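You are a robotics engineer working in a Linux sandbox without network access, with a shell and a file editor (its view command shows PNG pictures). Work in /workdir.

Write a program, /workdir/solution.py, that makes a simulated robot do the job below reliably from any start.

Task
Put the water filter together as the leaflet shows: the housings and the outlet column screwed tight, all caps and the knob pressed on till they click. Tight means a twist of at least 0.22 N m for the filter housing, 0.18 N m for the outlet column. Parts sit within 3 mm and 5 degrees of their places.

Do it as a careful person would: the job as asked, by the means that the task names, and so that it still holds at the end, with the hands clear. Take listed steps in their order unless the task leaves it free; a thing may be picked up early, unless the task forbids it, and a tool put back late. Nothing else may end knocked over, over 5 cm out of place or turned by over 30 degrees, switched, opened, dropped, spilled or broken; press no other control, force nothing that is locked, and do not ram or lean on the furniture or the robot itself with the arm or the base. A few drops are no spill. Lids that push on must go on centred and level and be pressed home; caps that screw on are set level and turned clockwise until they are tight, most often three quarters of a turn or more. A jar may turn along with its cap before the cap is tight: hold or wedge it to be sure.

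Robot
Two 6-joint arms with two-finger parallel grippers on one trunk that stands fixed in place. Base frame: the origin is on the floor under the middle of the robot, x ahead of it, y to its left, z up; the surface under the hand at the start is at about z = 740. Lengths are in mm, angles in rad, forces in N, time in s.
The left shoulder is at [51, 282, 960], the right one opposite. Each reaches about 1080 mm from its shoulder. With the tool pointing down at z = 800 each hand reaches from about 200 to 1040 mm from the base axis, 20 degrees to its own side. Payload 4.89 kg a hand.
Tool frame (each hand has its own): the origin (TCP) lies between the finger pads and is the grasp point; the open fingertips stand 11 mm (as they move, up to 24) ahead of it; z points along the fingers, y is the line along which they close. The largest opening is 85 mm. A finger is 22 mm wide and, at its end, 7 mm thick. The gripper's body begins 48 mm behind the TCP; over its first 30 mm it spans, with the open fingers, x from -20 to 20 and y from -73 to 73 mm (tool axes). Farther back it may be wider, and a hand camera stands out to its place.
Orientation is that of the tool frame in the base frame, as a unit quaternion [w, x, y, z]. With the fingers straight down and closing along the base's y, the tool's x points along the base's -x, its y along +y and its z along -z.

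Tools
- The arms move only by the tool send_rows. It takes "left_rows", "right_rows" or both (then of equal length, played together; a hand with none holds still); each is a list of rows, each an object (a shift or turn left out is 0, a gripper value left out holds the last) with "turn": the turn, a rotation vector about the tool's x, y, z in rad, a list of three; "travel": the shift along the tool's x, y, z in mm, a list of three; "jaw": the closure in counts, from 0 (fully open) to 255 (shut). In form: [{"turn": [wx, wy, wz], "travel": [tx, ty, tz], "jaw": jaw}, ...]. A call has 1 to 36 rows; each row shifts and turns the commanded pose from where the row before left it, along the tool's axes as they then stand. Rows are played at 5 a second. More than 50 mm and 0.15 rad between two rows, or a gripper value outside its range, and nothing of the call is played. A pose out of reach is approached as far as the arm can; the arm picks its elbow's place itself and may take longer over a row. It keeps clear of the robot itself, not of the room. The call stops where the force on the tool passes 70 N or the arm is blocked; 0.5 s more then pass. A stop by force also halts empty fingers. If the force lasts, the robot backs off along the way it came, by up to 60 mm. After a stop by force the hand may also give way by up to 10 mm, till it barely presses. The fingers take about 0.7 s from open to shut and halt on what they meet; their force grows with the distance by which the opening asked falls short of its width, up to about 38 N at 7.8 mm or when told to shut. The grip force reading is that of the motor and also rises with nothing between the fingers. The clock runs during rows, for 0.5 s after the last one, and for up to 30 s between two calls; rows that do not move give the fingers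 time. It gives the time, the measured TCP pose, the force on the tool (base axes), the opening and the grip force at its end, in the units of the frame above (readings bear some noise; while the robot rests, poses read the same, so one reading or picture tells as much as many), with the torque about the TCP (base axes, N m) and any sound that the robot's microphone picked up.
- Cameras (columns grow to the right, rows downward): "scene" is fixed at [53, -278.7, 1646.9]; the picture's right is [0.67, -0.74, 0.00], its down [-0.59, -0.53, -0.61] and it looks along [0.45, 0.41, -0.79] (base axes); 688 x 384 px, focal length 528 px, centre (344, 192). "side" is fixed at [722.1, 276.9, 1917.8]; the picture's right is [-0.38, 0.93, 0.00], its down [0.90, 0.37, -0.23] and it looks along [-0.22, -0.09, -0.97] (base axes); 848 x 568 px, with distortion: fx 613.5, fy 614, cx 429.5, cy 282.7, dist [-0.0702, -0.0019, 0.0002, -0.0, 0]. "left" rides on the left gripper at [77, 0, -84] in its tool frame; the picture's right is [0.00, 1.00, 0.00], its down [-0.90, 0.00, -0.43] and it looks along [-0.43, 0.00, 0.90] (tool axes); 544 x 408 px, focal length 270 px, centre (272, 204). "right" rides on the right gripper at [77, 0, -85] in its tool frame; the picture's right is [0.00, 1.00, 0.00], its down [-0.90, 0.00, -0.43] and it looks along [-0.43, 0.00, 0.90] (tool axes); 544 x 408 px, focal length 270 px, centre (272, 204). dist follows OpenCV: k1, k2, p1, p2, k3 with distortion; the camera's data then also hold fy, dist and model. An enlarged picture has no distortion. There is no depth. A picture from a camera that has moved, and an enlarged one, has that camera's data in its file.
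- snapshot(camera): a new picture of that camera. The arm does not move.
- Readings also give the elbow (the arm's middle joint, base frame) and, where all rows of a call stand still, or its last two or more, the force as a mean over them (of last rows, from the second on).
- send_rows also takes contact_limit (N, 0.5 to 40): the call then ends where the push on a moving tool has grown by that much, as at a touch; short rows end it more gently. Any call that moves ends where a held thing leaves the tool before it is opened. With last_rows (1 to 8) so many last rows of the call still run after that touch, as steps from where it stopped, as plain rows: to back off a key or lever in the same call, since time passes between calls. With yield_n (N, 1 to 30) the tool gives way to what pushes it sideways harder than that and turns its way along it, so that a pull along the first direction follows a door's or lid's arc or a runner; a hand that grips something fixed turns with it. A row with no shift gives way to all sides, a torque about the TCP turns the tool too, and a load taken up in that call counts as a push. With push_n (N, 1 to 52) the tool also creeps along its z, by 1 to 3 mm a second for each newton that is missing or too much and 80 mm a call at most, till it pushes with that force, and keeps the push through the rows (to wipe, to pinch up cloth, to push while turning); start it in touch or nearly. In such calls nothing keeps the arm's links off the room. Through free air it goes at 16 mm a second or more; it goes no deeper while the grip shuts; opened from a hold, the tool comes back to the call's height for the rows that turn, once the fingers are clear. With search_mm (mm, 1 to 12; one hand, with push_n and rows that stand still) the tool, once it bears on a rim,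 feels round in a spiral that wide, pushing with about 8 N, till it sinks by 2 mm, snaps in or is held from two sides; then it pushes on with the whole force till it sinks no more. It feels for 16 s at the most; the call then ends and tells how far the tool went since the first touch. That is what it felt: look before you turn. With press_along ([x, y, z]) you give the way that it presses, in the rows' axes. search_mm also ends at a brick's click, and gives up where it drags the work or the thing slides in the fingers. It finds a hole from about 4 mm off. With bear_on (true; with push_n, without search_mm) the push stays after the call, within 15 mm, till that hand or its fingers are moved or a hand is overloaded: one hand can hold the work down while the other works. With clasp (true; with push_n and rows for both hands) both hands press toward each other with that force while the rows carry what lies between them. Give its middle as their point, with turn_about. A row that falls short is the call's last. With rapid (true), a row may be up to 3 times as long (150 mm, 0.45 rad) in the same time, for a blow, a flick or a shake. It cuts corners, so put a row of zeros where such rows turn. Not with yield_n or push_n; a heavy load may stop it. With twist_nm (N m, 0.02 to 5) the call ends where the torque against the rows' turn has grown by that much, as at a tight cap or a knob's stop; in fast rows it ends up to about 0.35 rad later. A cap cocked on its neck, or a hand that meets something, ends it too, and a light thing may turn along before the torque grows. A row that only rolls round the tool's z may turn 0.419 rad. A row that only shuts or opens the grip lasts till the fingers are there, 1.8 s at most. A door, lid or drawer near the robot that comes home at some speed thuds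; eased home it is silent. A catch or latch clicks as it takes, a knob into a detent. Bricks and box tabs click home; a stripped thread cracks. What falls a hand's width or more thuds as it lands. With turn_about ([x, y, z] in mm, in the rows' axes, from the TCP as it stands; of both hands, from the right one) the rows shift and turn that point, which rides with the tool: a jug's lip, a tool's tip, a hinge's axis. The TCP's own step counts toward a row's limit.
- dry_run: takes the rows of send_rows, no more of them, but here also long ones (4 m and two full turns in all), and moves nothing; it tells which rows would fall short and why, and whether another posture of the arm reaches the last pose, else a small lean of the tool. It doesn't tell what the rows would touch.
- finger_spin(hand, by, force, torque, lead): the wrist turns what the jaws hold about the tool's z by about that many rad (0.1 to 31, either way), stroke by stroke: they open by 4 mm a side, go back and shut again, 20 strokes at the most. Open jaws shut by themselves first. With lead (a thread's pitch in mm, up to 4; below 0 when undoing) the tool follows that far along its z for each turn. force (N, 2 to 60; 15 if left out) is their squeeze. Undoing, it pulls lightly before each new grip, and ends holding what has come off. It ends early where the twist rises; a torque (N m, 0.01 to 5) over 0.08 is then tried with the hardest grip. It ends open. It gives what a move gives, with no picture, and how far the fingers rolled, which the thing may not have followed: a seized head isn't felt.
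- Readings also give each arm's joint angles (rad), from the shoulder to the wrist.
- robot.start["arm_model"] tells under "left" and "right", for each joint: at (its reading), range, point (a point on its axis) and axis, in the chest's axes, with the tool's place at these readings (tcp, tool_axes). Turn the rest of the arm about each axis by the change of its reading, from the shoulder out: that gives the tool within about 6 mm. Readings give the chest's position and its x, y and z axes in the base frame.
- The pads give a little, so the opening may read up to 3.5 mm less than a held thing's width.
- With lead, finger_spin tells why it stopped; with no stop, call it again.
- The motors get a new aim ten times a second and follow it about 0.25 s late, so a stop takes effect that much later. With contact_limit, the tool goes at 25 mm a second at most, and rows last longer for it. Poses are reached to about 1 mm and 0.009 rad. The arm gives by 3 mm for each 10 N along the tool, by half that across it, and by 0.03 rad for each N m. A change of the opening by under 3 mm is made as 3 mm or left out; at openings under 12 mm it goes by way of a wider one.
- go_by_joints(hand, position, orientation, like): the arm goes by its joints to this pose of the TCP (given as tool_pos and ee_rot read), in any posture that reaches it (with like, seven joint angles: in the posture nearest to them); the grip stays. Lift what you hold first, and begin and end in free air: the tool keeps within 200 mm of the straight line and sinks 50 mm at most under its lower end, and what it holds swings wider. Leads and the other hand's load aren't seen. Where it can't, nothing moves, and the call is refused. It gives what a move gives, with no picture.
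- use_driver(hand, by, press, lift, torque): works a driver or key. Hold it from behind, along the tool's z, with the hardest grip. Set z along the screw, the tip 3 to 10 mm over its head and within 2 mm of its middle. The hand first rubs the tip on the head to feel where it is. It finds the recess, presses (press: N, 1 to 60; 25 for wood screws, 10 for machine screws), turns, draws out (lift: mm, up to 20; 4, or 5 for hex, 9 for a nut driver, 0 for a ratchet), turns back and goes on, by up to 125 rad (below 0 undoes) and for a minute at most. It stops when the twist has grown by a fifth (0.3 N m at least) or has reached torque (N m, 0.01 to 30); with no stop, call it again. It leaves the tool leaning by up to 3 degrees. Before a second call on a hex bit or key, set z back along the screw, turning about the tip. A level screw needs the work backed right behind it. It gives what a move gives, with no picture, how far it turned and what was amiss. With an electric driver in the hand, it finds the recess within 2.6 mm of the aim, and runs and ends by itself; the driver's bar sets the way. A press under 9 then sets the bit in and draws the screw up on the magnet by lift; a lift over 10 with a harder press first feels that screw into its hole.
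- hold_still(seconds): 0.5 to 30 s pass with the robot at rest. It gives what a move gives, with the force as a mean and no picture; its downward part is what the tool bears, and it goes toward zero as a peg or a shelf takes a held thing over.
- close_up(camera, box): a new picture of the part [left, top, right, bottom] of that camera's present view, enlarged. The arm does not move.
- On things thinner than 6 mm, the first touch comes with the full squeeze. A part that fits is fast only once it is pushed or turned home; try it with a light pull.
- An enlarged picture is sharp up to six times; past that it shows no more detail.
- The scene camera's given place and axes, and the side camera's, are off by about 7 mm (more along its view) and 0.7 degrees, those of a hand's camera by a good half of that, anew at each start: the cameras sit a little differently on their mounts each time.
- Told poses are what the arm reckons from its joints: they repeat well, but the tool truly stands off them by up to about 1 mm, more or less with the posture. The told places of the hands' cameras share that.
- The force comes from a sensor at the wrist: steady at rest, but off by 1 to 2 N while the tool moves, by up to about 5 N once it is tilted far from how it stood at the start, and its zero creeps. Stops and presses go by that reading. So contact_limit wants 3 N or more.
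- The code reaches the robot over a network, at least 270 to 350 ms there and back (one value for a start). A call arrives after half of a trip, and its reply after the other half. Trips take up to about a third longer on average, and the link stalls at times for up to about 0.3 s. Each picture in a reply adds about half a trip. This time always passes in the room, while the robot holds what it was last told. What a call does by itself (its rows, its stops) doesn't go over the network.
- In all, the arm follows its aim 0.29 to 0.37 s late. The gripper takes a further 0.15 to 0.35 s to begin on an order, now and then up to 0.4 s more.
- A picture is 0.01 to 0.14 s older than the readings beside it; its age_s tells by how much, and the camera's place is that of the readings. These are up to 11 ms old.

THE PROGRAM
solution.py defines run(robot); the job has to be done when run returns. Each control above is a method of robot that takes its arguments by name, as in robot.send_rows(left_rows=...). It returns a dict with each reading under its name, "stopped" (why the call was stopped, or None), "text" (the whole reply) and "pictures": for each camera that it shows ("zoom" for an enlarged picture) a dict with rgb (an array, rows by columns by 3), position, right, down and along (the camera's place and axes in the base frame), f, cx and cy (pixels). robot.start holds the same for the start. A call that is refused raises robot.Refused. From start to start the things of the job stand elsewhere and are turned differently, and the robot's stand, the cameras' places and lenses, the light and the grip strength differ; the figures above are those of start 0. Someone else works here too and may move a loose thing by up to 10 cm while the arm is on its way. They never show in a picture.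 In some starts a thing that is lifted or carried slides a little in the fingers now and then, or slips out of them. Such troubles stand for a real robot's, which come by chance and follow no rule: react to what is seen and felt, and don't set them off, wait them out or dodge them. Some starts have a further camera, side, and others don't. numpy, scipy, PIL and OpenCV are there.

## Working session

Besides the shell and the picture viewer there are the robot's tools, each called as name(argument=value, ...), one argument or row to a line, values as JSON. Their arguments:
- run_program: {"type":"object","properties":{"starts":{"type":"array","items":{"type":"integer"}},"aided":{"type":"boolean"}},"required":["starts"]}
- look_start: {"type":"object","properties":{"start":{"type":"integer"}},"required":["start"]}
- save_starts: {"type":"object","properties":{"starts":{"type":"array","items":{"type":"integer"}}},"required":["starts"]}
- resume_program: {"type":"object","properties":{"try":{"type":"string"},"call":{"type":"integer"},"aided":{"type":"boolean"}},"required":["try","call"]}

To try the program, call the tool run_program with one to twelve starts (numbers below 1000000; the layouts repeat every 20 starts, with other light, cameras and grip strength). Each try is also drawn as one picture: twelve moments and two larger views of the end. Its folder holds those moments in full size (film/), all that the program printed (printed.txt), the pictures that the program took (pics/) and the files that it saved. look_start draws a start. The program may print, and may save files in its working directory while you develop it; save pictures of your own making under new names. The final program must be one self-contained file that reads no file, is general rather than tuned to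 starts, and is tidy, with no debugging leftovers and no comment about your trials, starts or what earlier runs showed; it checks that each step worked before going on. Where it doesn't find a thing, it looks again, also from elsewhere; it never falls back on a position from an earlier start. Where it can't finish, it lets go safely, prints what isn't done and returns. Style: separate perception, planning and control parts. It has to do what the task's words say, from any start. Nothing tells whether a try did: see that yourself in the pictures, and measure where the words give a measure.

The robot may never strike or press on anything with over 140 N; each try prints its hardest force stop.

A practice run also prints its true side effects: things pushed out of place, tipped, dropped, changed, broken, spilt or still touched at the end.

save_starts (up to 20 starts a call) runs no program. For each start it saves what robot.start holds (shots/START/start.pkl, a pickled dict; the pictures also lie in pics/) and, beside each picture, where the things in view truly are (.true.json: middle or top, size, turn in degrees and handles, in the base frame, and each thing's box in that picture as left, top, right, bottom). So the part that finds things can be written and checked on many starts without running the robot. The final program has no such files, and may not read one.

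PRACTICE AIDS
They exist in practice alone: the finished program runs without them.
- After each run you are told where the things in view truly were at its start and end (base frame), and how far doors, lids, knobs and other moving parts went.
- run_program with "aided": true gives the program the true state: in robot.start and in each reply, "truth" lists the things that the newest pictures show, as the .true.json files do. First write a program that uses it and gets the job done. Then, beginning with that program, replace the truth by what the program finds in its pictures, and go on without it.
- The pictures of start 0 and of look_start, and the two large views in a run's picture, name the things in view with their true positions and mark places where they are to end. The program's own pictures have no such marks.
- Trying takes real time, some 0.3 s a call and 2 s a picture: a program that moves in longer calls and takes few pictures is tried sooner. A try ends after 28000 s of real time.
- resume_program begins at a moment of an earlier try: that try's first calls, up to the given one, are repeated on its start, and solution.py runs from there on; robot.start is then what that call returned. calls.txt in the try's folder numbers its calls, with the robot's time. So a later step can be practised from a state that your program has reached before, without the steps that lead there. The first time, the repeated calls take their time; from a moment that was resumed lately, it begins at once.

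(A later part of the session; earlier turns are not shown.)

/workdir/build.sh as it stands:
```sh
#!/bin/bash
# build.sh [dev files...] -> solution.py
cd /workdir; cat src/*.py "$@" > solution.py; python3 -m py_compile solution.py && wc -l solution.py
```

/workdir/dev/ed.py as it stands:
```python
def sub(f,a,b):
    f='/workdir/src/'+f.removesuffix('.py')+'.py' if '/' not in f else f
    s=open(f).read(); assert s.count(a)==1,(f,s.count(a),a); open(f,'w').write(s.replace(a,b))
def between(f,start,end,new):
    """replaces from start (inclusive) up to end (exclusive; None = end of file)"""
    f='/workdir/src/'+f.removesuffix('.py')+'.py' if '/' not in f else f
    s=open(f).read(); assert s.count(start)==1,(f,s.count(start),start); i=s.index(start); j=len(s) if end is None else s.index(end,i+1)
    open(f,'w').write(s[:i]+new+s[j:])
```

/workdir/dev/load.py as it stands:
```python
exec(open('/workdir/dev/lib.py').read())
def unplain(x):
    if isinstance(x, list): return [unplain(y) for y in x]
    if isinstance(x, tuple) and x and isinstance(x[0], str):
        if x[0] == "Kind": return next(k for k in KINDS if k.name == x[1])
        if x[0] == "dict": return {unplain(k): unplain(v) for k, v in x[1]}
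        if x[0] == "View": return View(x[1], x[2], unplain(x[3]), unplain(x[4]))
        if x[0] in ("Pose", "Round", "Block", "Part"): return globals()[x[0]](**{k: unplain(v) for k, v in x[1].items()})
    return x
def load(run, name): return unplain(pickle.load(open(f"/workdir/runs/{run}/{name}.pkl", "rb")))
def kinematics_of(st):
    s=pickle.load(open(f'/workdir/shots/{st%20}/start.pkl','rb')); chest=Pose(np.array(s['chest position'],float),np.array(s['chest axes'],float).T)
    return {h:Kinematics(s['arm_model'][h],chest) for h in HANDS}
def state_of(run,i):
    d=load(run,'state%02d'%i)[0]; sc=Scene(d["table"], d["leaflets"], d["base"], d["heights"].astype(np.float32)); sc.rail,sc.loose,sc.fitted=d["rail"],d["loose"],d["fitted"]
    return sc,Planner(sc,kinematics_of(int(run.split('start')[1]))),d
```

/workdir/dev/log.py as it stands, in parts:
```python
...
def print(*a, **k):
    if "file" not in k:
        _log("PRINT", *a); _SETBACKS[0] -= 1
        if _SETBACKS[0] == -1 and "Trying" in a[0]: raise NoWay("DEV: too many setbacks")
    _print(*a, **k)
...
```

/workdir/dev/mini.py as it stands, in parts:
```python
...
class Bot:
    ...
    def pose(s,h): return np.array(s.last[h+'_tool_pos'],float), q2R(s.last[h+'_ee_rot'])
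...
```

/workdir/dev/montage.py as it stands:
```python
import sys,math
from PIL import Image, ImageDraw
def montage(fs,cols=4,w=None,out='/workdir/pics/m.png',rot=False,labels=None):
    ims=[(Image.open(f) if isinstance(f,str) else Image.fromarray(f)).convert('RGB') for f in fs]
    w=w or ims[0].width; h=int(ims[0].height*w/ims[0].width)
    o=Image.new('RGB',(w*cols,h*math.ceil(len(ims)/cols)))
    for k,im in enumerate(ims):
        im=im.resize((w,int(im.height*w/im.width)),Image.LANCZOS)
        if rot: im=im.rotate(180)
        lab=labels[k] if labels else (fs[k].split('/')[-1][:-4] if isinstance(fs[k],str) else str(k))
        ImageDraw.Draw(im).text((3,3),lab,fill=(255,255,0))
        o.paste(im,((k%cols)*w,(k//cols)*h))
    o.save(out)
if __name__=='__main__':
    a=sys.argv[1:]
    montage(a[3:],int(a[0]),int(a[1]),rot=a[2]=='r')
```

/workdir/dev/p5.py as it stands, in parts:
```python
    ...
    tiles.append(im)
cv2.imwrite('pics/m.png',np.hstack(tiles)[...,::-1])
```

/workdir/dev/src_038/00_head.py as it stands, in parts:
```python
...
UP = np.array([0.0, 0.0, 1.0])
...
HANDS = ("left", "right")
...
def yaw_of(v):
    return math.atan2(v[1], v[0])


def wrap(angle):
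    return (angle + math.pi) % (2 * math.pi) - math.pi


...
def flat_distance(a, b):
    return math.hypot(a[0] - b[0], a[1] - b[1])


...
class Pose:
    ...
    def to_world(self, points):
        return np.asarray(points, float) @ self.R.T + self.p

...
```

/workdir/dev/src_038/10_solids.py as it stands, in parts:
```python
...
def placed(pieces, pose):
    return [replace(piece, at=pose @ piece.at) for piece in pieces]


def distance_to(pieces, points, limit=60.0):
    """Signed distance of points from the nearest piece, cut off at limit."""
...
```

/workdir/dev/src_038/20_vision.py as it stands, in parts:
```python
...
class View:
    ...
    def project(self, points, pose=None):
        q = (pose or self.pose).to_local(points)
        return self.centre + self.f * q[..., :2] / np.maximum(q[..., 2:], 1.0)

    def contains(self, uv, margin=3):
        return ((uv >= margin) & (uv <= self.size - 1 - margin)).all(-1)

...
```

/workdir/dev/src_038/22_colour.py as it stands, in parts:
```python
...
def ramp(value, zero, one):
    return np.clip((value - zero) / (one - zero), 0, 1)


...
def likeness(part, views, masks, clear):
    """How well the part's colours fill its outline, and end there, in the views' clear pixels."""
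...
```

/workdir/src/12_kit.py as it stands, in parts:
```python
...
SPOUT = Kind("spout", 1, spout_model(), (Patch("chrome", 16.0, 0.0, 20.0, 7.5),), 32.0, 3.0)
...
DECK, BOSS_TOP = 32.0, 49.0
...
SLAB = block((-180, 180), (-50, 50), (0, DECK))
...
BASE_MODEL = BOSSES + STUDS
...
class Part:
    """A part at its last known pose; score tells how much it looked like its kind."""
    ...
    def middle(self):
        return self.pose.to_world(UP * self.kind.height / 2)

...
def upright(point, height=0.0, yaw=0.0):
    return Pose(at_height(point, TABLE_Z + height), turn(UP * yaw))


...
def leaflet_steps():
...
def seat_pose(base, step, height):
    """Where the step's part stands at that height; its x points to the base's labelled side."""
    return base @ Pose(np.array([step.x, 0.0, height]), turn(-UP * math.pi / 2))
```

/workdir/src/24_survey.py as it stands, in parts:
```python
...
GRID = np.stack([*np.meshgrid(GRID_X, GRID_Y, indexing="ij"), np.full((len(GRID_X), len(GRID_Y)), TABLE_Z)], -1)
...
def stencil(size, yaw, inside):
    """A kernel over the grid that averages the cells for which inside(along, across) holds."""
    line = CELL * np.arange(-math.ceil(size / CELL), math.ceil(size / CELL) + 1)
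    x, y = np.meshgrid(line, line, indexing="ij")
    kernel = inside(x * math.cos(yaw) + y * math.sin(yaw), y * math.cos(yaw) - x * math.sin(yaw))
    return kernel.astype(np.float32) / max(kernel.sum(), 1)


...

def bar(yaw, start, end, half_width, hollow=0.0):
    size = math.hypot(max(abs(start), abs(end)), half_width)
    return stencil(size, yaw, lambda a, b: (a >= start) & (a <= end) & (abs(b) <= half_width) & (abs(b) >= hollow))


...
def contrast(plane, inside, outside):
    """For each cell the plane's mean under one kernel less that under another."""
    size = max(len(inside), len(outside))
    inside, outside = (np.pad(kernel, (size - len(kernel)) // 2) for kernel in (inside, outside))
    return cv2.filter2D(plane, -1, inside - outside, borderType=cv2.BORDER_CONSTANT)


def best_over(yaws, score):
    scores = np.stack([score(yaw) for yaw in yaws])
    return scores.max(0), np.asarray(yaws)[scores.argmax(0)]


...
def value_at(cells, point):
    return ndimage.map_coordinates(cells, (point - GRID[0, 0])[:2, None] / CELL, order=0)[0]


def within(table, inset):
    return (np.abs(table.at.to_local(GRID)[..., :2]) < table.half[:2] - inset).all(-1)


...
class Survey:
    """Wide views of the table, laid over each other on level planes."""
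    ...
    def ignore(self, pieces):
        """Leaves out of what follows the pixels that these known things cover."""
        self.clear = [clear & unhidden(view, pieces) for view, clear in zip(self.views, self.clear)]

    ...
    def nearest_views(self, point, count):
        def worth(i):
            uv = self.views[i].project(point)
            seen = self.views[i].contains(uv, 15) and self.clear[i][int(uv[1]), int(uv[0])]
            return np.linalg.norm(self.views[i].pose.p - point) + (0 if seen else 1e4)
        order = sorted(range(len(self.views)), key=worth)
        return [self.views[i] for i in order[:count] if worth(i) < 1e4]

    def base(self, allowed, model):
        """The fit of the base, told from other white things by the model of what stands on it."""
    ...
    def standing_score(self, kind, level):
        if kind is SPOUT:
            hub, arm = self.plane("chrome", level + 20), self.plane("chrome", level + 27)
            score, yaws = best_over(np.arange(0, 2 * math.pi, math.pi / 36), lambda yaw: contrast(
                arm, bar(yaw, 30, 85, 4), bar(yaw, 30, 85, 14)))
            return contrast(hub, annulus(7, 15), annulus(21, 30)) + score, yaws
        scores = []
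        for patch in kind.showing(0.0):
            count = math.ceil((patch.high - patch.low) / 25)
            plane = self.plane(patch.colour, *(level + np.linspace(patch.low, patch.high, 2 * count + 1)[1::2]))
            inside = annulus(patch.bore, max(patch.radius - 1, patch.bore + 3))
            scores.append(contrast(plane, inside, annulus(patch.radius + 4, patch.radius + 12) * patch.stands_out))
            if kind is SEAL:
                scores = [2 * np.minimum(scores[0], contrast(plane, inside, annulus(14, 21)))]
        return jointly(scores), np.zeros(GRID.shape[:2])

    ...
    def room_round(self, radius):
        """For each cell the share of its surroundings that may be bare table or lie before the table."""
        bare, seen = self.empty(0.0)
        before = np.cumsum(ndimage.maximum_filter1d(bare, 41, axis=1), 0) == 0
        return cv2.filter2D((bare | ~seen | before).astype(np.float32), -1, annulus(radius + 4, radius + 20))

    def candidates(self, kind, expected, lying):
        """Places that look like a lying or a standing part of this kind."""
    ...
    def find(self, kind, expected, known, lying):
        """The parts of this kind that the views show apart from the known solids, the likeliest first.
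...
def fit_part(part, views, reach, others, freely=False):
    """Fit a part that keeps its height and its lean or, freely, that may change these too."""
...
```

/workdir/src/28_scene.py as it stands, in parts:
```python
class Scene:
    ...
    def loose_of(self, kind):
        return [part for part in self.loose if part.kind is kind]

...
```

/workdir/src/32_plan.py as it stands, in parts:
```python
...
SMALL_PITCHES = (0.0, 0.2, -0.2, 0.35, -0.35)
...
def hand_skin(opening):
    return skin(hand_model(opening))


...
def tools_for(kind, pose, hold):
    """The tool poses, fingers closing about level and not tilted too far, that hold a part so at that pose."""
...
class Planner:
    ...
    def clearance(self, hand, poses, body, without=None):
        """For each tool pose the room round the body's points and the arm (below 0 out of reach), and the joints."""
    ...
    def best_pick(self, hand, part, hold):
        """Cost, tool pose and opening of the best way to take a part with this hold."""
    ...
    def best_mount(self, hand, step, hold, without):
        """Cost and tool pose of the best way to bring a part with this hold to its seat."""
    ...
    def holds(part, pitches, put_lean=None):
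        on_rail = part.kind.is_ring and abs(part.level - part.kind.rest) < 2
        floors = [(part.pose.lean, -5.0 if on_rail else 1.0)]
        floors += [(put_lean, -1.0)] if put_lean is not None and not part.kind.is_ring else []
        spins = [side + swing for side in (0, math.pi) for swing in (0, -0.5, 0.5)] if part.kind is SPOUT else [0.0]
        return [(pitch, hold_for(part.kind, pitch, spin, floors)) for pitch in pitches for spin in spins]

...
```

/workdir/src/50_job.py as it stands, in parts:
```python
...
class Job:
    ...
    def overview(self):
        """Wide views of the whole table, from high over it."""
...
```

```bash
cd /workdir && ./build.sh && cat dev/lib.py && cat > /tmp/t2.py <<'EOF'
exec(open('/workdir/dev/load.py').read())
sc,P,d=state_of('039_start64',18)
step=leaflet_steps()[18]; print(step.kind.name, sc.base.p, math.degrees(yaw_of(sc.base.R[:,0])), P.rest)
for p in sc.loose: print(p.kind.name,p.pose.p,math.degrees(yaw_of(p.pose.R[:,0])),p.score)
ang=lambda T:'%4.0f/%3.0f'%(math.degrees(wrap(yaw_of(T.R[:,1])-math.pi/2)),math.degrees(math.asin(T.R[2,0])))
part=sc.loose_of(SPOUT)[0]
for hand in HANDS:
  for pitch,hold in P.holds(part,SMALL_PITCHES):
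    c,pick,op=P.best_pick(hand,part,hold); m,place=P.best_mount(hand,step,hold,part)
    t=tools_for(SPOUT,part.pose,hold)
    room=P.clearance(hand,t,hand_skin(46),part)[0] if t else None
    t2=tools_for(SPOUT,seat_pose(sc.base,step,step.seat),hold)
    room2=P.clearance(hand,t2,hand_skin(43),part)[0] if t2 else None
    print(hand,pitch,ang(t[0]),'pick %.1f'%c,room,'mount %.1f'%m,ang(t2[0]),room2)
EOF
python3 /tmp/t2.py; grep -h -A3 "STEP 18" runs/*_start{4,24}/log.txt | cut -c1-200
```

```text
2626 solution.py
import glob,pickle,sys,os,time
for _f in sorted(glob.glob('/workdir/src/[0-8]*.py')): exec(compile(open(_f).read(),_f,'exec'))
sys.path[:0]=['/workdir/dev','/workdir']
from montage import montage
np.set_printoptions(precision=2,suppress=True,linewidth=160)
NOFIX=Pose(np.zeros(3))
def draw(view,pieces,others=(),scale=1,color=(255,0,255),img=None,step=5):
    im=cv2.resize(view.rgb,None,fx=scale,fy=scale,interpolation=cv2.INTER_CUBIC) if img is None else img
    p,t=view.outline(pieces,others,step)
    for u in view.project(p):
        cv2.circle(im,tuple(np.round(((u+.5)*scale-.5)*16).astype(int).tolist()),10,color,-1,cv2.LINE_AA,4)
    return im
spout [492.54 193.92 740.  ] -89.43226473688318 {'left': Pose(p=array([ 330.  ,  512.44, 1100.  ]), R=array([[-1.,  0.,  0.],
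       [ 0.,  1.,  0.],
       [ 0.,  0., -1.]])), 'right': Pose(p=array([ 330., -480., 1100.]), R=array([[-1.,  0.,  0.],
       [ 0.,  1.,  0.],
       [ 0.,  0., -1.]]))}
knob [ 264.23 -181.58  740.34] 4.693010141880187e-10 0.18499264824644443
spout [331.27  74.03 740.06] 85.72328774031699 0.32787681602066787
left 0.0   86/ -0 pick inf [-1.] mount 0.8 -179/  0 [10.05]
left 0.0   57/ -0 pick inf [-1.] mount inf  152/  0 [-50.]
left 0.0  114/  0 pick inf [-1.] mount 0.6 -151/ -0 [10.05]
left 0.0  -94/  0 pick inf [-1.] mount inf    1/ -0 [10.05]
left 0.0 -123/  0 pick inf [-1.] mount 0.0  -28/ -0 [10.05]
left 0.0  -66/ -0 pick inf [-1.] mount 0.1   29/  0 [10.05]
left 0.2   86/ 11 pick inf [-1.] mount 0.8 -179/ 11 [10.23]
left 0.2   57/ 11 pick inf [-1.] mount inf  152/ 11 [-50.]
left 0.2  114/ 11 pick inf [-1.] mount 0.5 -151/ 11 [10.23]
left 0.2  -94/ 11 pick inf [-1.] mount inf    1/ 11 [10.23]
left 0.2 -123/ 11 pick inf [-1.] mount 0.0  -28/ 11 [10.23]
left 0.2  -66/ 11 pick inf [-1.] mount 0.1   29/ 11 [10.23]
left -0.2   86/-11 pick inf [-1.] mount 0.9 -179/-11 [10.23]
left -0.2   57/-11 pick inf [-1.] mount inf  152/-11 [-50.]
left -0.2  114/-11 pick inf [-1.] mount 0.6 -151/-11 [10.23]
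left -0.2  -94/-11 pick inf [-1.] mount inf    1/-11 [10.23]
left -0.2 -123/-11 pick inf [-1.] mount 0.0  -28/-11 [10.23]
left -0.2  -66/-11 pick inf [-1.] mount 0.1   29/-11 [10.23]
left 0.35   86/ 20 pick inf [-1.] mount 0.8 -179/ 20 [10.5]
left 0.35   57/ 20 pick inf [-1.] mount inf  152/ 20 [-50.]
left 0.35  114/ 20 pick inf [-1.] mount 0.5 -151/ 20 [10.5]
left 0.35  -94/ 20 pick inf [-1.] mount inf    1/ 20 [10.5]
left 0.35 -123/ 20 pick inf [-1.] mount 0.0  -28/ 20 [10.5]
left 0.35  -66/ 20 pick inf [-1.] mount 0.1   29/ 20 [10.5]
left -0.35   86/-20 pick inf [-1.] mount 0.9 -179/-20 [10.5]
left -0.35   57/-20 pick inf [-1.] mount inf  152/-20 [-50.]
left -0.35  114/-20 pick inf [-1.] mount 0.6 -151/-20 [10.5]
left -0.35  -94/-20 pick inf [-1.] mount inf    1/-20 [10.5]
left -0.35 -123/-20 pick inf [-1.] mount 0.0  -28/-20 [10.5]
left -0.35  -66/-20 pick inf [-1.] mount 0.1   29/-20 [10.5]
right 0.0   86/ -0 pick inf [-1.] mount 0.8 -179/  0 [10.05]
right 0.0   57/ -0 pick inf [-1.] mount 0.5  152/  0 [10.05]
right 0.0  114/  0 pick inf [-1.] mount inf -151/ -0 [-50.]
right 0.0  -94/  0 pick inf [-1.] mount inf    1/ -0 [10.05]
right 0.0 -123/  0 pick inf [-1.] mount 0.1  -28/ -0 [10.05]
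right 0.0  -66/ -0 pick inf [-1.] mount 0.0   29/  0 [10.05]
right 0.2   86/ 11 pick inf [-1.] mount 0.8 -179/ 11 [10.23]
right 0.2   57/ 11 pick inf [-1.] mount 0.5  152/ 11 [10.23]
right 0.2  114/ 11 pick inf [-1.] mount inf -151/ 11 [-50.]
right 0.2  -94/ 11 pick inf [-1.] mount inf    1/ 11 [10.23]
right 0.2 -123/ 11 pick inf [-1.] mount 0.1  -28/ 11 [10.23]
right 0.2  -66/ 11 pick inf [-1.] mount 0.0   29/ 11 [10.23]
right -0.2   86/-11 pick inf [-1.] mount 0.8 -179/-11 [10.23]
right -0.2   57/-11 pick inf [-1.] mount 0.5  152/-11 [10.23]
right -0.2  114/-11 pick inf [-1.] mount inf -151/-11 [-50.]
right -0.2  -94/-11 pick inf [-1.] mount inf    1/-11 [10.23]
right -0.2 -123/-11 pick inf [-50.] mount 0.2  -28/-11 [10.23]
right -0.2  -66/-11 pick inf [-1.] mount 0.0   29/-11 [10.23]
right 0.35   86/ 20 pick inf [-1.] mount 0.7 -179/ 20 [10.5]
right 0.35   57/ 20 pick inf [-1.] mount 0.4  152/ 20 [10.5]
right 0.35  114/ 20 pick inf [-1.] mount inf -151/ 20 [-50.]
right 0.35  -94/ 20 pick inf [-1.] mount inf    1/ 20 [10.5]
right 0.35 -123/ 20 pick inf [-1.] mount 0.1  -28/ 20 [10.5]
right 0.35  -66/ 20 pick inf [-1.] mount 0.0   29/ 20 [10.5]
right -0.35   86/-20 pick inf [-1.] mount 0.8 -179/-20 [10.5]
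right -0.35   57/-20 pick inf [-1.] mount 0.6  152/-20 [10.5]
right -0.35  114/-20 pick inf [-1.] mount inf -151/-20 [-50.]
right -0.35  -94/-20 pick inf [-1.] mount inf    1/-20 [10.5]
right -0.35 -123/-20 pick inf [-50.] mount 0.2  -28/-20 [10.5]
right -0.35  -66/-20 pick inf [-1.] mount 0.0   29/-20 [10.5]
c697 t1828 ==== STEP 18 spout real 2950 cpu 229 rss 427
c697 t1828 spout 146.0 left  [415. -92. 766.] 23/-0 52.0 -> [493.  52. 918.] 29/-0 cost 1.2 real 2951
c698 t1832       send_rows {} {'hardest press of base, trunk or arm so far': '75 N'} [414.4, -92.7, 814.0] F [0.2, -1.3, 1.3] open 52.0
c699 t1832    sight v127 [414.92 -91.76 740.1 ] d [-0.26  0.55  0.09] dyaw -1.0 sup 0.71 scale 1.004
--
c478 t1286 ==== STEP 18 spout real 3086 cpu 71 rss 427
c478 t1286 spout 146.0 left  [415. -92. 766.] -9/-0 52.0 -> [496.  50. 918.] 1/-0 cost 0.1 real 3086
c480 t1290    sight v075 [417.69 -91.91 740.07] d [ 2.24 -0.27  0.  ] dyaw 0.0 sup 0.78 scale 1.000
c484 t1299    take True 32.0 28.7
```

View /workdir/runs/039_start64/film.png

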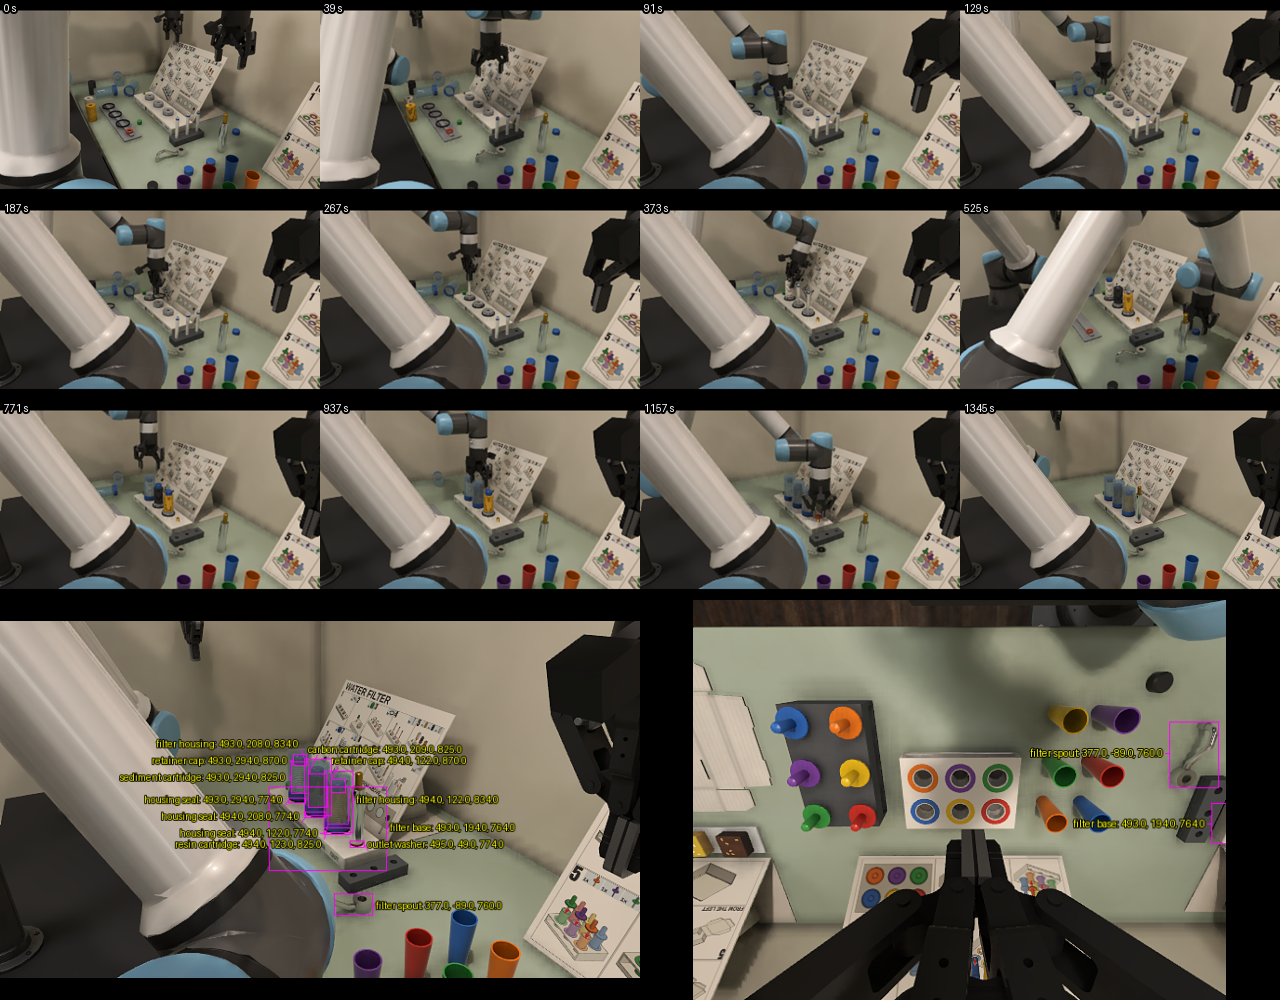

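```bash
cd /workdir && for r in runs/03[89]_start*; do echo $r $(grep -h "find spout" $r/log.txt | cut -c1-150) "|" $(grep -h "find knob" $r/log.txt | cut -c14-150); done; for s in 67 76; do grep -A12 "STEP 18" runs/039_start$s/log.txt | cut -c1-190; done; cat dev/sv.py | head -40; ls runs/039_start64 | grep -v '^v'
```

```text
runs/038_start40 c48 t79 find spout [801, -108, 750]/0:0.48 [443, 51, 750]/0:0.24 | nd knob [405, -99, 750]/0:0.27 [654, -20, 750]/0:0.07
runs/038_start43 c48 t77 find spout [368, 0, 750]/0:0.42 [541, -87, 750]/0:0.20 | nd knob [343, -102, 750]/0:0.26 [625, -86, 750]/0:0.09
runs/038_start45 c48 t72 find spout [348, -219, 750]/0:0.54 [358, -59, 750]/0:0.24 | nd knob [784, -310, 750]/0:0.30 [564, -197, 750]/0:0.11
runs/038_start46 c48 t81 find spout [354, -186, 749]/0:0.40 [389, 108, 750]/0:0.28 | nd knob [386, -10, 750]/0:0.32 [543, 16, 750]/0:0.13
runs/038_start48 c48 t78 find spout [732, -168, 750]/0:0.41 [354, -23, 750]/0:0.33 | nd knob [581, -239, 750]/0:0.37 [402, -153, 750]/0:0.13
runs/038_start51 c48 t79 find spout [283, -93, 750]/0:0.48 [328, 8, 750]/0:0.32 | nd knob [427, -247, 750]/0:0.37 [567, -111, 750]/0:0.10
runs/038_start52 c48 t80 find spout [429, -189, 750]/0:0.43 [377, 77, 750]/0:0.26 | nd knob [658, -76, 750]/0:0.35 [513, -51, 750]/0:0.08
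runs/038_start54 c48 t78 find spout [300, -228, 750]/0:0.46 [326, -23, 750]/0:0.36 | nd knob [617, -223, 750]/0:0.36 [551, -90, 750]/0:0.10
runs/038_start57 c48 t77 find spout [307, -68, 750]/0:0.50 [337, -2, 750]/0:0.37 | nd knob [243, -175, 750]/0:0.23 [505, -52, 750]/0:0.10
runs/038_start59 c48 t76 find spout [614, -124, 750]/0:0.40 [390, 51, 750]/0:0.19 | nd knob [683, -169, 750]/0:0.36 [489, -60, 750]/0:0.10
runs/039_start61 c48 t75 find spout [566, -94, 750]/0:0.43 [357, 6, 750]/0:0.26 | nd knob [393, -154, 751]/0:0.30 [518, -30, 750]/0:0.11
runs/039_start62 c48 t76 find spout [684, -210, 750]/0:0.43 [565, -108, 750]/0:0.21 | nd knob [482, -189, 750]/0:0.39 [558, -92, 750]/0:0.08
runs/039_start64 c48 t76 find spout [331, 74, 750]/0:0.33 [331, 122, 750]/0:0.24 | nd knob [264, -182, 750]/0:0.18 [184, 382, 750]/0:0.16
runs/039_start67 c48 t73 find spout [412, -159, 750]/0:0.41 [345, 118, 750]/0:0.26 | nd knob [345, 22, 750]/0:0.30 [546, 18, 750]/0:0.11
runs/039_start69 c48 t77 find spout [666, -137, 750]/0:0.50 [462, 167, 750]/0:0.16 | nd knob [554, -123, 750]/0:0.35 [689, 47, 750]/0:0.10
runs/039_start70 c48 t74 find spout [516, -104, 750]/0:0.45 [376, 41, 750]/0:0.22 | nd knob [334, -184, 750]/0:0.29 [542, -22, 750]/0:0.04
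runs/039_start73 c48 t78 find spout [375, -192, 750]/0:0.38 [341, 61, 750]/0:0.31 | nd knob [525, -95, 750]/0:0.31 [508, 2, 750]/0:0.08
runs/039_start75 c48 t72 find spout [624, -222, 750]/0:0.51 [330, -2, 750]/0:0.37 | nd knob [344, -158, 750]/0:0.35 [518, -76, 750]/0:0.11
runs/039_start76 c48 t78 find spout [514, -107, 750]/0:0.51 [484, 49, 750]/0:0.26 | nd knob [763, -139, 750]/0:0.33 [695, -50, 750]/0:0.13
runs/039_start78 c48 t80 find spout [636, -194, 750]/0:0.42 [538, -512, 750]/0:0.18 | nd knob [748, -220, 750]/0:0.32 [630, -125, 750]/0:0.12
c563 t1482 ==== STEP 18 spout real 2887 cpu 109 rss 425
c563 t1482 spout 146.0 right  [ 412. -159.  766.] -44/-0 52.0 -> [469.  93. 918.] 159/-0 cost 1.1 real 2887
c566 t1493    sight v088 [ 428.82 -160.14  739.99] d [16.35 -1.08  0.01] dyaw 1.0 sup 0.03 scale 1.000
c566 t1493 PRINT Trying again: the spout is not where it was.
c574 t1512    guesses spout [432, -100, 752]/3:0.55 [595, -291, 748]/14:0.26 [440, -15, 760]/89:0.24 [496, 71, 796]/65:0.15
c581 t1540    inspect v089 3 [432, -100, 751]/2:0.53 rest [432, -100, 750]/0:0.53
c581 t1540 spout 146.0 left  [ 432. -100.  766.] 42/0 52.0 -> [469.  93. 918.] -143/0 cost 0.8 real 2968
c583 t1547    sight v092 [432.24 -99.89 740.08] d [ 0.55 -0.11  0.08] dyaw 0.3 sup 0.68 scale 1.003
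c588 t1556    take True 32.0
c590 t1562    held  v093 d [-0.37 -0.21 -0.56] turn [0.21 0.06 0.92] sup 0.83 scale 1.000
c591 t1562    guide v094 d [0.38 0.26 0.55] alone [ 0.06 -0.01  0.34] sup 0.84 scale 1.015
c596 t1574       send_rows {'contact_limit': 7.0} {'stopped': 'touch'} [470.6, 93.0, 918.9] F [0.0, -0.1, 0.7] open 32.0
c596 t1574    insert True foot 152.4 rest 152.0
c467 t1319 ==== STEP 18 spout real 2750 cpu 63 rss 423
c467 t1319 spout 146.0 left  [ 514. -107.  766.] 78/0 52.0 -> [593.  62. 918.] -39/0 cost 0.5 real 2750
c469 t1324    sight v071 [ 509.16 -116.31  740.29] d [-5.   -9.73 -0.01] dyaw -2.8 sup 0.04 scale 1.000
c469 t1324 PRINT Trying again: the spout is not where it was.
c476 t1338    guesses spout [448, -50, 752]/0:0.61 [727, 40, 748]/14:0.30 [625, 38, 777]/63:0.20 [592, -25, 749]/51:0.18
c483 t1367    inspect v072 3 [448, -51, 751]/1:0.56 rest [448, -51, 750]/0:0.56
c483 t1367 spout 146.0 left  [448. -51. 766.] 78/0 52.0 -> [593.  62. 918.] -39/0 cost 0.5 real 2838
c485 t1376    sight v075 [448.04 -50.52 740.06] d [0.13 0.05 0.06] dyaw -0.7 sup 0.84 scale 1.002
c490 t1385    take True 31.9
c492 t1390    held  v076 d [ 0.38 -0.39 -0.18] turn [-0.02 -0.05 -0.54] sup 0.70 scale 1.004
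c493 t1390    guide v077 d [-1.1   0.02  0.56] alone [ 0.08 -0.07  0.17] sup 0.72 scale 1.015
c501 t1405       send_rows {'contact_limit': 7.0} {'stopped': 'touch'} [592.6, 62.0, 918.4] F [-0.5, 0.4, 0.7] open 31.9
c501 t1405    insert True foot 152.3 rest 152.0
exec(open('/workdir/dev/load.py').read())
import glob,os
res={}
runs=[d.split('/')[-1] for r in sys.argv[2:] for d in sorted(glob.glob('/workdir/runs/%s*'%r)) if os.path.exists(d+'/scene.pkl') and os.path.exists(d+'/overview.pkl')]
for run in runs:
    views=load(run,'overview')[0]; table,leaflets,base,heights,loose,corr,tone=load(run,'scene')
    for v in views: v.pose=v.told@Pose(*corr[v.hand])
    S=Survey(views,tone); table=S.table_top(); S.ignore(placed([SLAB],base)); leaflets=S.leaflets(table); out={}
    f=S.find
    def find(kind,e,k): r=f(kind,e,k); out[kind.name]=[(p.middle,p.score) for p in r[:kind.count+2]]; return r
    S.find=find; S.kit(table,base,leaflets); res[run]=out
pickle.dump(res,open(sys.argv[1],'wb'))
all.txt
calls.txt
film
film.png
log.txt
overview.pkl
pics
printed.txt
scene.pkl
socket257_0.pkl
socket281_0.pkl
socket304_0.pkl
socket50_0.pkl
solution.py
state00.pkl
state01.pkl
state02.pkl
state03.pkl
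state04.pkl
state05.pkl
state06.pkl
state07.pkl
state08.pkl
state09.pkl
state10.pkl
state11.pkl
state12.pkl
state13.pkl
state14.pkl
state15.pkl
state16.pkl
state17.pkl
state18.pkl
```

```bash
cd /workdir && grep "find" runs/039_start64/log.txt | head -14 | cut -c1-200; cat > /tmp/t3.py <<'EOF'
exec(open('/workdir/dev/load.py').read())
run='039_start64'
views=load(run,'overview')[0]; table,leaflets,base,heights,loose,corr,tone=load(run,'scene')
for v in views: v.pose=v.told@Pose(*corr[v.hand])
print(tone)
S=Survey(views,tone)
known=placed([SLAB]+BASE_MODEL,base)+leaflets+[q for p in loose if p.kind is not SPOUT for q in p.pieces]
S.ignore(known)
true=Part(SPOUT,upright((415.5,-92),0,math.radians(176)))
ims=[]
for i,v in enumerate(views):
    uv=v.project(true.pose.to_world((40,0,20)))
    if v.contains(uv,10):
        u,w=uv.astype(int); pad=lambda a:np.pad(a,((60,60),(60,60),(0,0)))[w:w+120,u:u+120]
        m=(np.float32(S.masks[i]['chrome'])*S.clear[i]*255).astype(np.uint8)[...,None].repeat(3,2)
        ims.append(cv2.resize(np.vstack([pad(v.rgb),pad(m)]),None,fx=2.5,fy=2.5,interpolation=cv2.INTER_CUBIC))
cv2.imwrite('pics/m.png',np.hstack(ims)[...,::-1])
expected = within(table, 0) * ramp(np.linalg.norm(GRID - base.p, axis=2), 850, 600)
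score,yaws=S.standing_score(SPOUT,0.0)
print('at true',value_at(score,true.pose.p),value_at(S.room_round(16),true.pose.p), math.degrees(value_at(yaws,true.pose.p)))
free=distance_to(known, GRID + UP * (DECK + 5), 5.0) > 3
for p in S.candidates(SPOUT,expected*free,False): 
    vs=S.nearest_views(p.middle,3); f=fit_part(p,vs,6.0,known)
    print(p.pose.p, value_at(score,p.pose.p), round(math.degrees(yaw_of(p.pose.R[:,0]))), f.support, likeness(Part(SPOUT,f.pose),S.views,S.masks,S.clear))
f=fit_part(true,S.nearest_views(true.middle,3),6.0,known); print(f.pose.p,f.support,likeness(Part(SPOUT,f.pose),S.views,S.masks,S.clear))
EOF
python3 /tmp/t3.py
```

```text
c48 t76    find housing [331, 484, 768]/90:0.65 [473, 471, 768]/89:0.63 [456, 640, 768]/89:0.42 [388, 475, 768]/89:0.05
c48 t76    find sediment cartridge [219, 351, 776]/0:0.69 [489, -411, 776]/0:0.11
c48 t76    find carbon cartridge [281, 556, 776]/0:0.67 [397, -415, 776]/0:0.07
c48 t76    find resin cartridge [210, 277, 777]/0:0.82 [310, -333, 776]/0:0.41
c48 t76    find seal [300, 335, 758]/0:0.50 [303, 248, 759]/0:0.42 [304, 160, 759]/0:0.39 [194, 124, 759]/0:0.01
c48 t76    find outlet washer [306, 93, 759]/0:0.69 [395, -250, 759]/0:0.11
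c48 t76    find outlet column [548, -143, 813]/0:0.66 [325, -306, 813]/0:0.09
c48 t76    find riser pipe [439, -32, 799]/0:0.23 [483, -31, 799]/0:0.18 [528, -31, 798]/0:0.18 [497, -515, 798]/0:0.12
c48 t76    find retainer cap [674, -91, 749]/0:0.65 [472, -180, 748]/0:0.64 [389, -177, 749]/0:0.56 [465, -256, 748]/0:0.15
c48 t76    find inlet cap [375, 152, 749]/0:0.63 [389, -331, 749]/0:0.43
c48 t76    find knob [264, -182, 750]/0:0.18 [184, 382, 750]/0:0.16
c48 t76    find spout [331, 74, 750]/0:0.33 [331, 122, 750]/0:0.24
{'left': (np.float32(0.08934164), np.float32(0.17393923)), 'right': (np.float32(0.07897711), np.float32(0.2395339))}
at true 0.96202004 1.0 175.0
[417.5 -92.5 740. ] 0.99478686 85 0.6108148607510804 0.25075122259324245
[330.   67.5 740. ] 0.9240122 85 0.4016560094269788 0.5173489529850013
[287.5  67.5 740. ] 0.8890232 100 0.19904993367724289 0.5043976077398391
[330. 120. 740.] 0.80355585 -85 0.30940949020640646 0.4236662301999817
[417.91 -92.66 740.01] 0.7724568354155563 0.44606920704118164
```

View /workdir/pics/m.png

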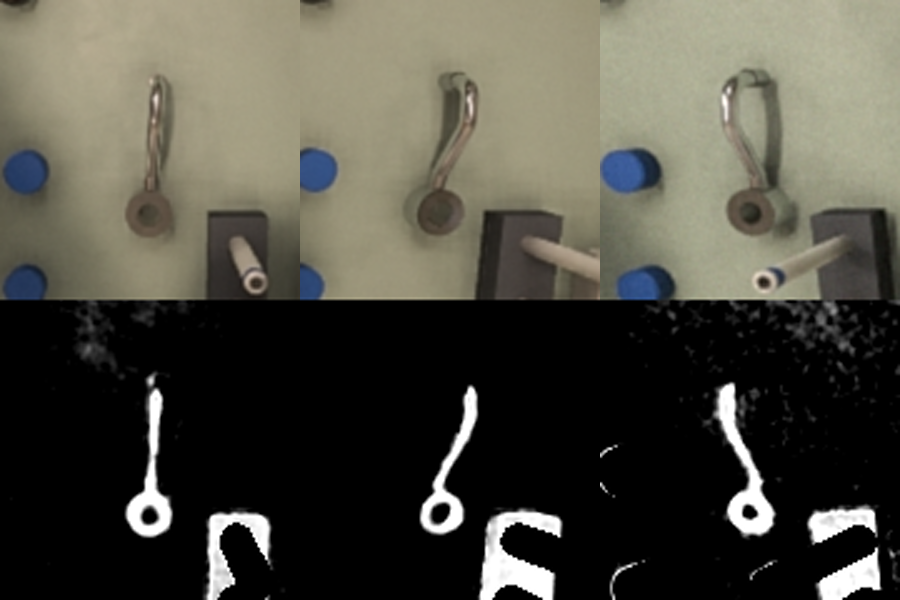

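```bash
cd /workdir && grep -n "hollow\|bar(" src/*.py | cut -c1-170; ls runs/*/overview.pkl | wc -l; cat > dev/sp3.py <<'EOF'
"""spout and knob margins over saved surveys"""
exec(open('/workdir/dev/load.py').read())
runs=[d.split('/')[-1] for r in sys.argv[1:] for d in sorted(glob.glob('/workdir/runs/%s*'%r)) if os.path.exists(d+'/scene.pkl') and os.path.exists(d+'/overview.pkl')]
for run in runs:
    views=load(run,'overview')[0]; table,leaflets,base,heights,loose,corr,tone=load(run,'scene')
    for v in views: v.pose=v.told@Pose(*corr[v.hand])
    S=Survey(views,tone)
    known=placed([SLAB]+BASE_MODEL,base)+leaflets+[q for p in loose if p.kind is not SPOUT for q in p.pieces]
    S.ignore(known)
    expected = within(table, 0) * ramp(np.linalg.norm(GRID - base.p, axis=2), 850, 600)
    old=[p for p in loose if p.kind is SPOUT]
    r=S.find(SPOUT,expected,known,False)
    print(run,[ '%.2f'%p.score for p in old],'same' if old and flat_distance(old[0].middle,r[0].middle)<4 else 'OTHER',['%s:%.2f'%(p.middle[:2].round().astype(int).tolist(),p.score) for p in r[:3]],flush=True)
EOF
python3 - <<'EOF'
exec(open('/workdir/dev/ed.py').read())
sub('24_survey','''def bar(yaw, start, end, half_width, hollow=0.0):
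    size = math.hypot(max(abs(start), abs(end)), half_width)
    return stencil(size, yaw, lambda a, b: (a >= start) & (a <= end) & (abs(b) <= half_width) & (abs(b) >= hollow))
''','''def bar(yaw, start, end, half_width, aside=0.0):
    size = math.hypot(max(abs(start), abs(end)), half_width + abs(aside))
    return stencil(size, yaw, lambda a, b: (a >= start) & (a <= end) & (abs(b - aside) <= half_width))
''')
sub('24_survey','''            score, yaws = best_over(np.arange(0, 2 * math.pi, math.pi / 36), lambda yaw: contrast(
                arm, bar(yaw, 30, 85, 4), bar(yaw, 30, 85, 14)))
''','''            score, yaws = best_over(np.arange(0, 2 * math.pi, math.pi / 36), lambda yaw: np.minimum(
                *(contrast(arm, bar(yaw, 30, 85, 4), bar(yaw, 30, 85, 4, aside)) for aside in (-12, 12))))
''')
EOF
(timeout 570 python3 dev/sp3.py 038 039 > /tmp/a.txt &  timeout 570 python3 dev/sp3.py 028 029 > /tmp/b.txt; wait); cat /tmp/a.txt /tmp/b.txt
```

```text
src/24_survey.py:26:def bar(yaw, start, end, half_width, hollow=0.0):
src/24_survey.py:28:    return stencil(size, yaw, lambda a, b: (a >= start) & (a <= end) & (abs(b) <= half_width) & (abs(b) >= hollow))
src/24_survey.py:185:                arm, bar(yaw, 30, 85, 4), bar(yaw, 30, 85, 14)))
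src/24_survey.py:204:                around = bar(yaw, start - 8, end + 8, patch.radius + 10) * patch.stands_out
src/24_survey.py:205:                scores.append(contrast(plane, bar(yaw, start, end, patch.radius), around))
84
038_start40 ['0.48'] same ['[801, -108]:0.48', '[929, -261]:0.11', '[929, -134]:0.08']
038_start43 ['0.42'] same ['[368, 0]:0.41', '[602, -92]:0.21', '[541, -87]:0.20']
038_start45 ['0.54'] same ['[348, -219]:0.54', '[358, -59]:0.24', '[394, -64]:0.18']
038_start46 ['0.40'] same ['[354, -186]:0.40', '[389, 107]:0.27', '[529, -15]:0.15']
038_start48 ['0.41'] same ['[732, -167]:0.40', '[354, -24]:0.34', '[307, -28]:0.19']
038_start51 ['0.48'] same ['[283, -93]:0.48', '[530, -129]:0.20', '[290, 5]:0.13']
038_start52 ['0.43'] same ['[429, -189]:0.43', '[378, 77]:0.26', '[516, -43]:0.20']
038_start54 ['0.46'] same ['[300, -228]:0.46', '[326, -28]:0.32', '[550, -104]:0.21']
038_start57 ['0.50'] same ['[307, -68]:0.50', '[330, -9]:0.30', '[288, -6]:0.25']
038_start59 ['0.40'] same ['[614, -124]:0.40', '[437, 48]:0.22', '[520, -60]:0.20']
039_start61 ['0.43'] same ['[566, -94]:0.43', '[592, -41]:0.23', '[540, -42]:0.16']
039_start62 ['0.43'] same ['[684, -210]:0.43', '[607, -83]:0.18', '[565, -105]:0.17']
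039_start64 ['0.33'] OTHER ['[418, -93]:0.39', '[331, 74]:0.33', '[283, 74]:0.22']
039_start67 ['0.41'] same ['[412, -159]:0.41', '[339, 110]:0.28', '[304, 105]:0.19']
039_start69 ['0.50'] same ['[666, -137]:0.50', '[529, -353]:0.24', '[658, 29]:0.22']
039_start70 ['0.45'] same ['[516, -104]:0.45', '[368, 34]:0.20', '[327, 36]:0.17']
039_start73 ['0.38'] same ['[375, -192]:0.38', '[340, 53]:0.18', '[475, -8]:0.17']
039_start75 ['0.51'] same ['[624, -222]:0.51', '[330, -5]:0.36', '[525, -97]:0.21']
039_start76 ['0.51'] same ['[514, -107]:0.52', '[617, -41]:0.19', '[816, 759]:0.15']
039_start78 ['0.42'] same ['[636, -194]:0.42', '[579, -139]:0.19', '[529, -502]:0.16']
028_start20 ['0.46'] same ['[803, -110]:0.46', '[651, -34]:0.22', '[810, 761]:0.16']
028_start21 ['0.42'] same ['[565, -92]:0.42', '[540, -39]:0.14', '[604, -17]:0.09']
028_start22 ['0.43'] same ['[685, -208]:0.43', '[556, -84]:0.19', '[612, -98]:0.13']
028_start23 ['0.41'] same ['[368, -1]:0.41', '[603, -95]:0.20', '[539, -88]:0.18']
028_start24 ['0.37'] same ['[415, -92]:0.37', '[324, 75]:0.26', '[505, -37]:0.15']
028_start25 ['0.51'] same ['[348, -219]:0.51', '[536, -197]:0.19', '[487, -223]:0.14']
028_start26 ['0.42'] same ['[357, -187]:0.42', '[391, 106]:0.24', '[479, -26]:0.22']
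028_start27 ['0.40'] same ['[412, -160]:0.42', '[467, -6]:0.23', '[303, 105]:0.19']
028_start28 ['0.41'] same ['[732, -168]:0.41', '[355, -22]:0.27', '[471, -121]:0.19']
028_start29 ['0.47'] same ['[666, -139]:0.47', '[660, 29]:0.21', '[529, -355]:0.19']
029_start30 ['0.46'] same ['[516, -105]:0.46', '[377, 41]:0.29', '[514, -26]:0.15']
029_start31 ['0.47'] same ['[284, -93]:0.47', '[329, 10]:0.32', '[529, -126]:0.17']
029_start32 ['0.36'] same ['[431, -188]:0.30', '[488, -85]:0.20', '[379, 78]:0.20']
029_start33 ['0.38'] same ['[375, -192]:0.38', '[340, 61]:0.28', '[292, 61]:0.21']
029_start34 ['0.43'] same ['[301, -228]:0.43', '[327, -27]:0.34', '[542, -88]:0.17']
029_start35 ['0.46'] same ['[624, -221]:0.46', '[330, -8]:0.30', '[290, -9]:0.18']
029_start36 ['0.53'] same ['[516, -106]:0.53', '[610, -39]:0.16', '[895, 745]:0.08']
029_start37 ['0.47'] same ['[307, -69]:0.47', '[330, -13]:0.25', '[289, -6]:0.21']
029_start38 ['0.41'] same ['[635, -195]:0.41', '[529, -501]:0.16', '[629, -127]:0.14']
029_start39 ['0.37'] same ['[615, -124]:0.37', '[391, 49]:0.23', '[566, -63]:0.23']
```

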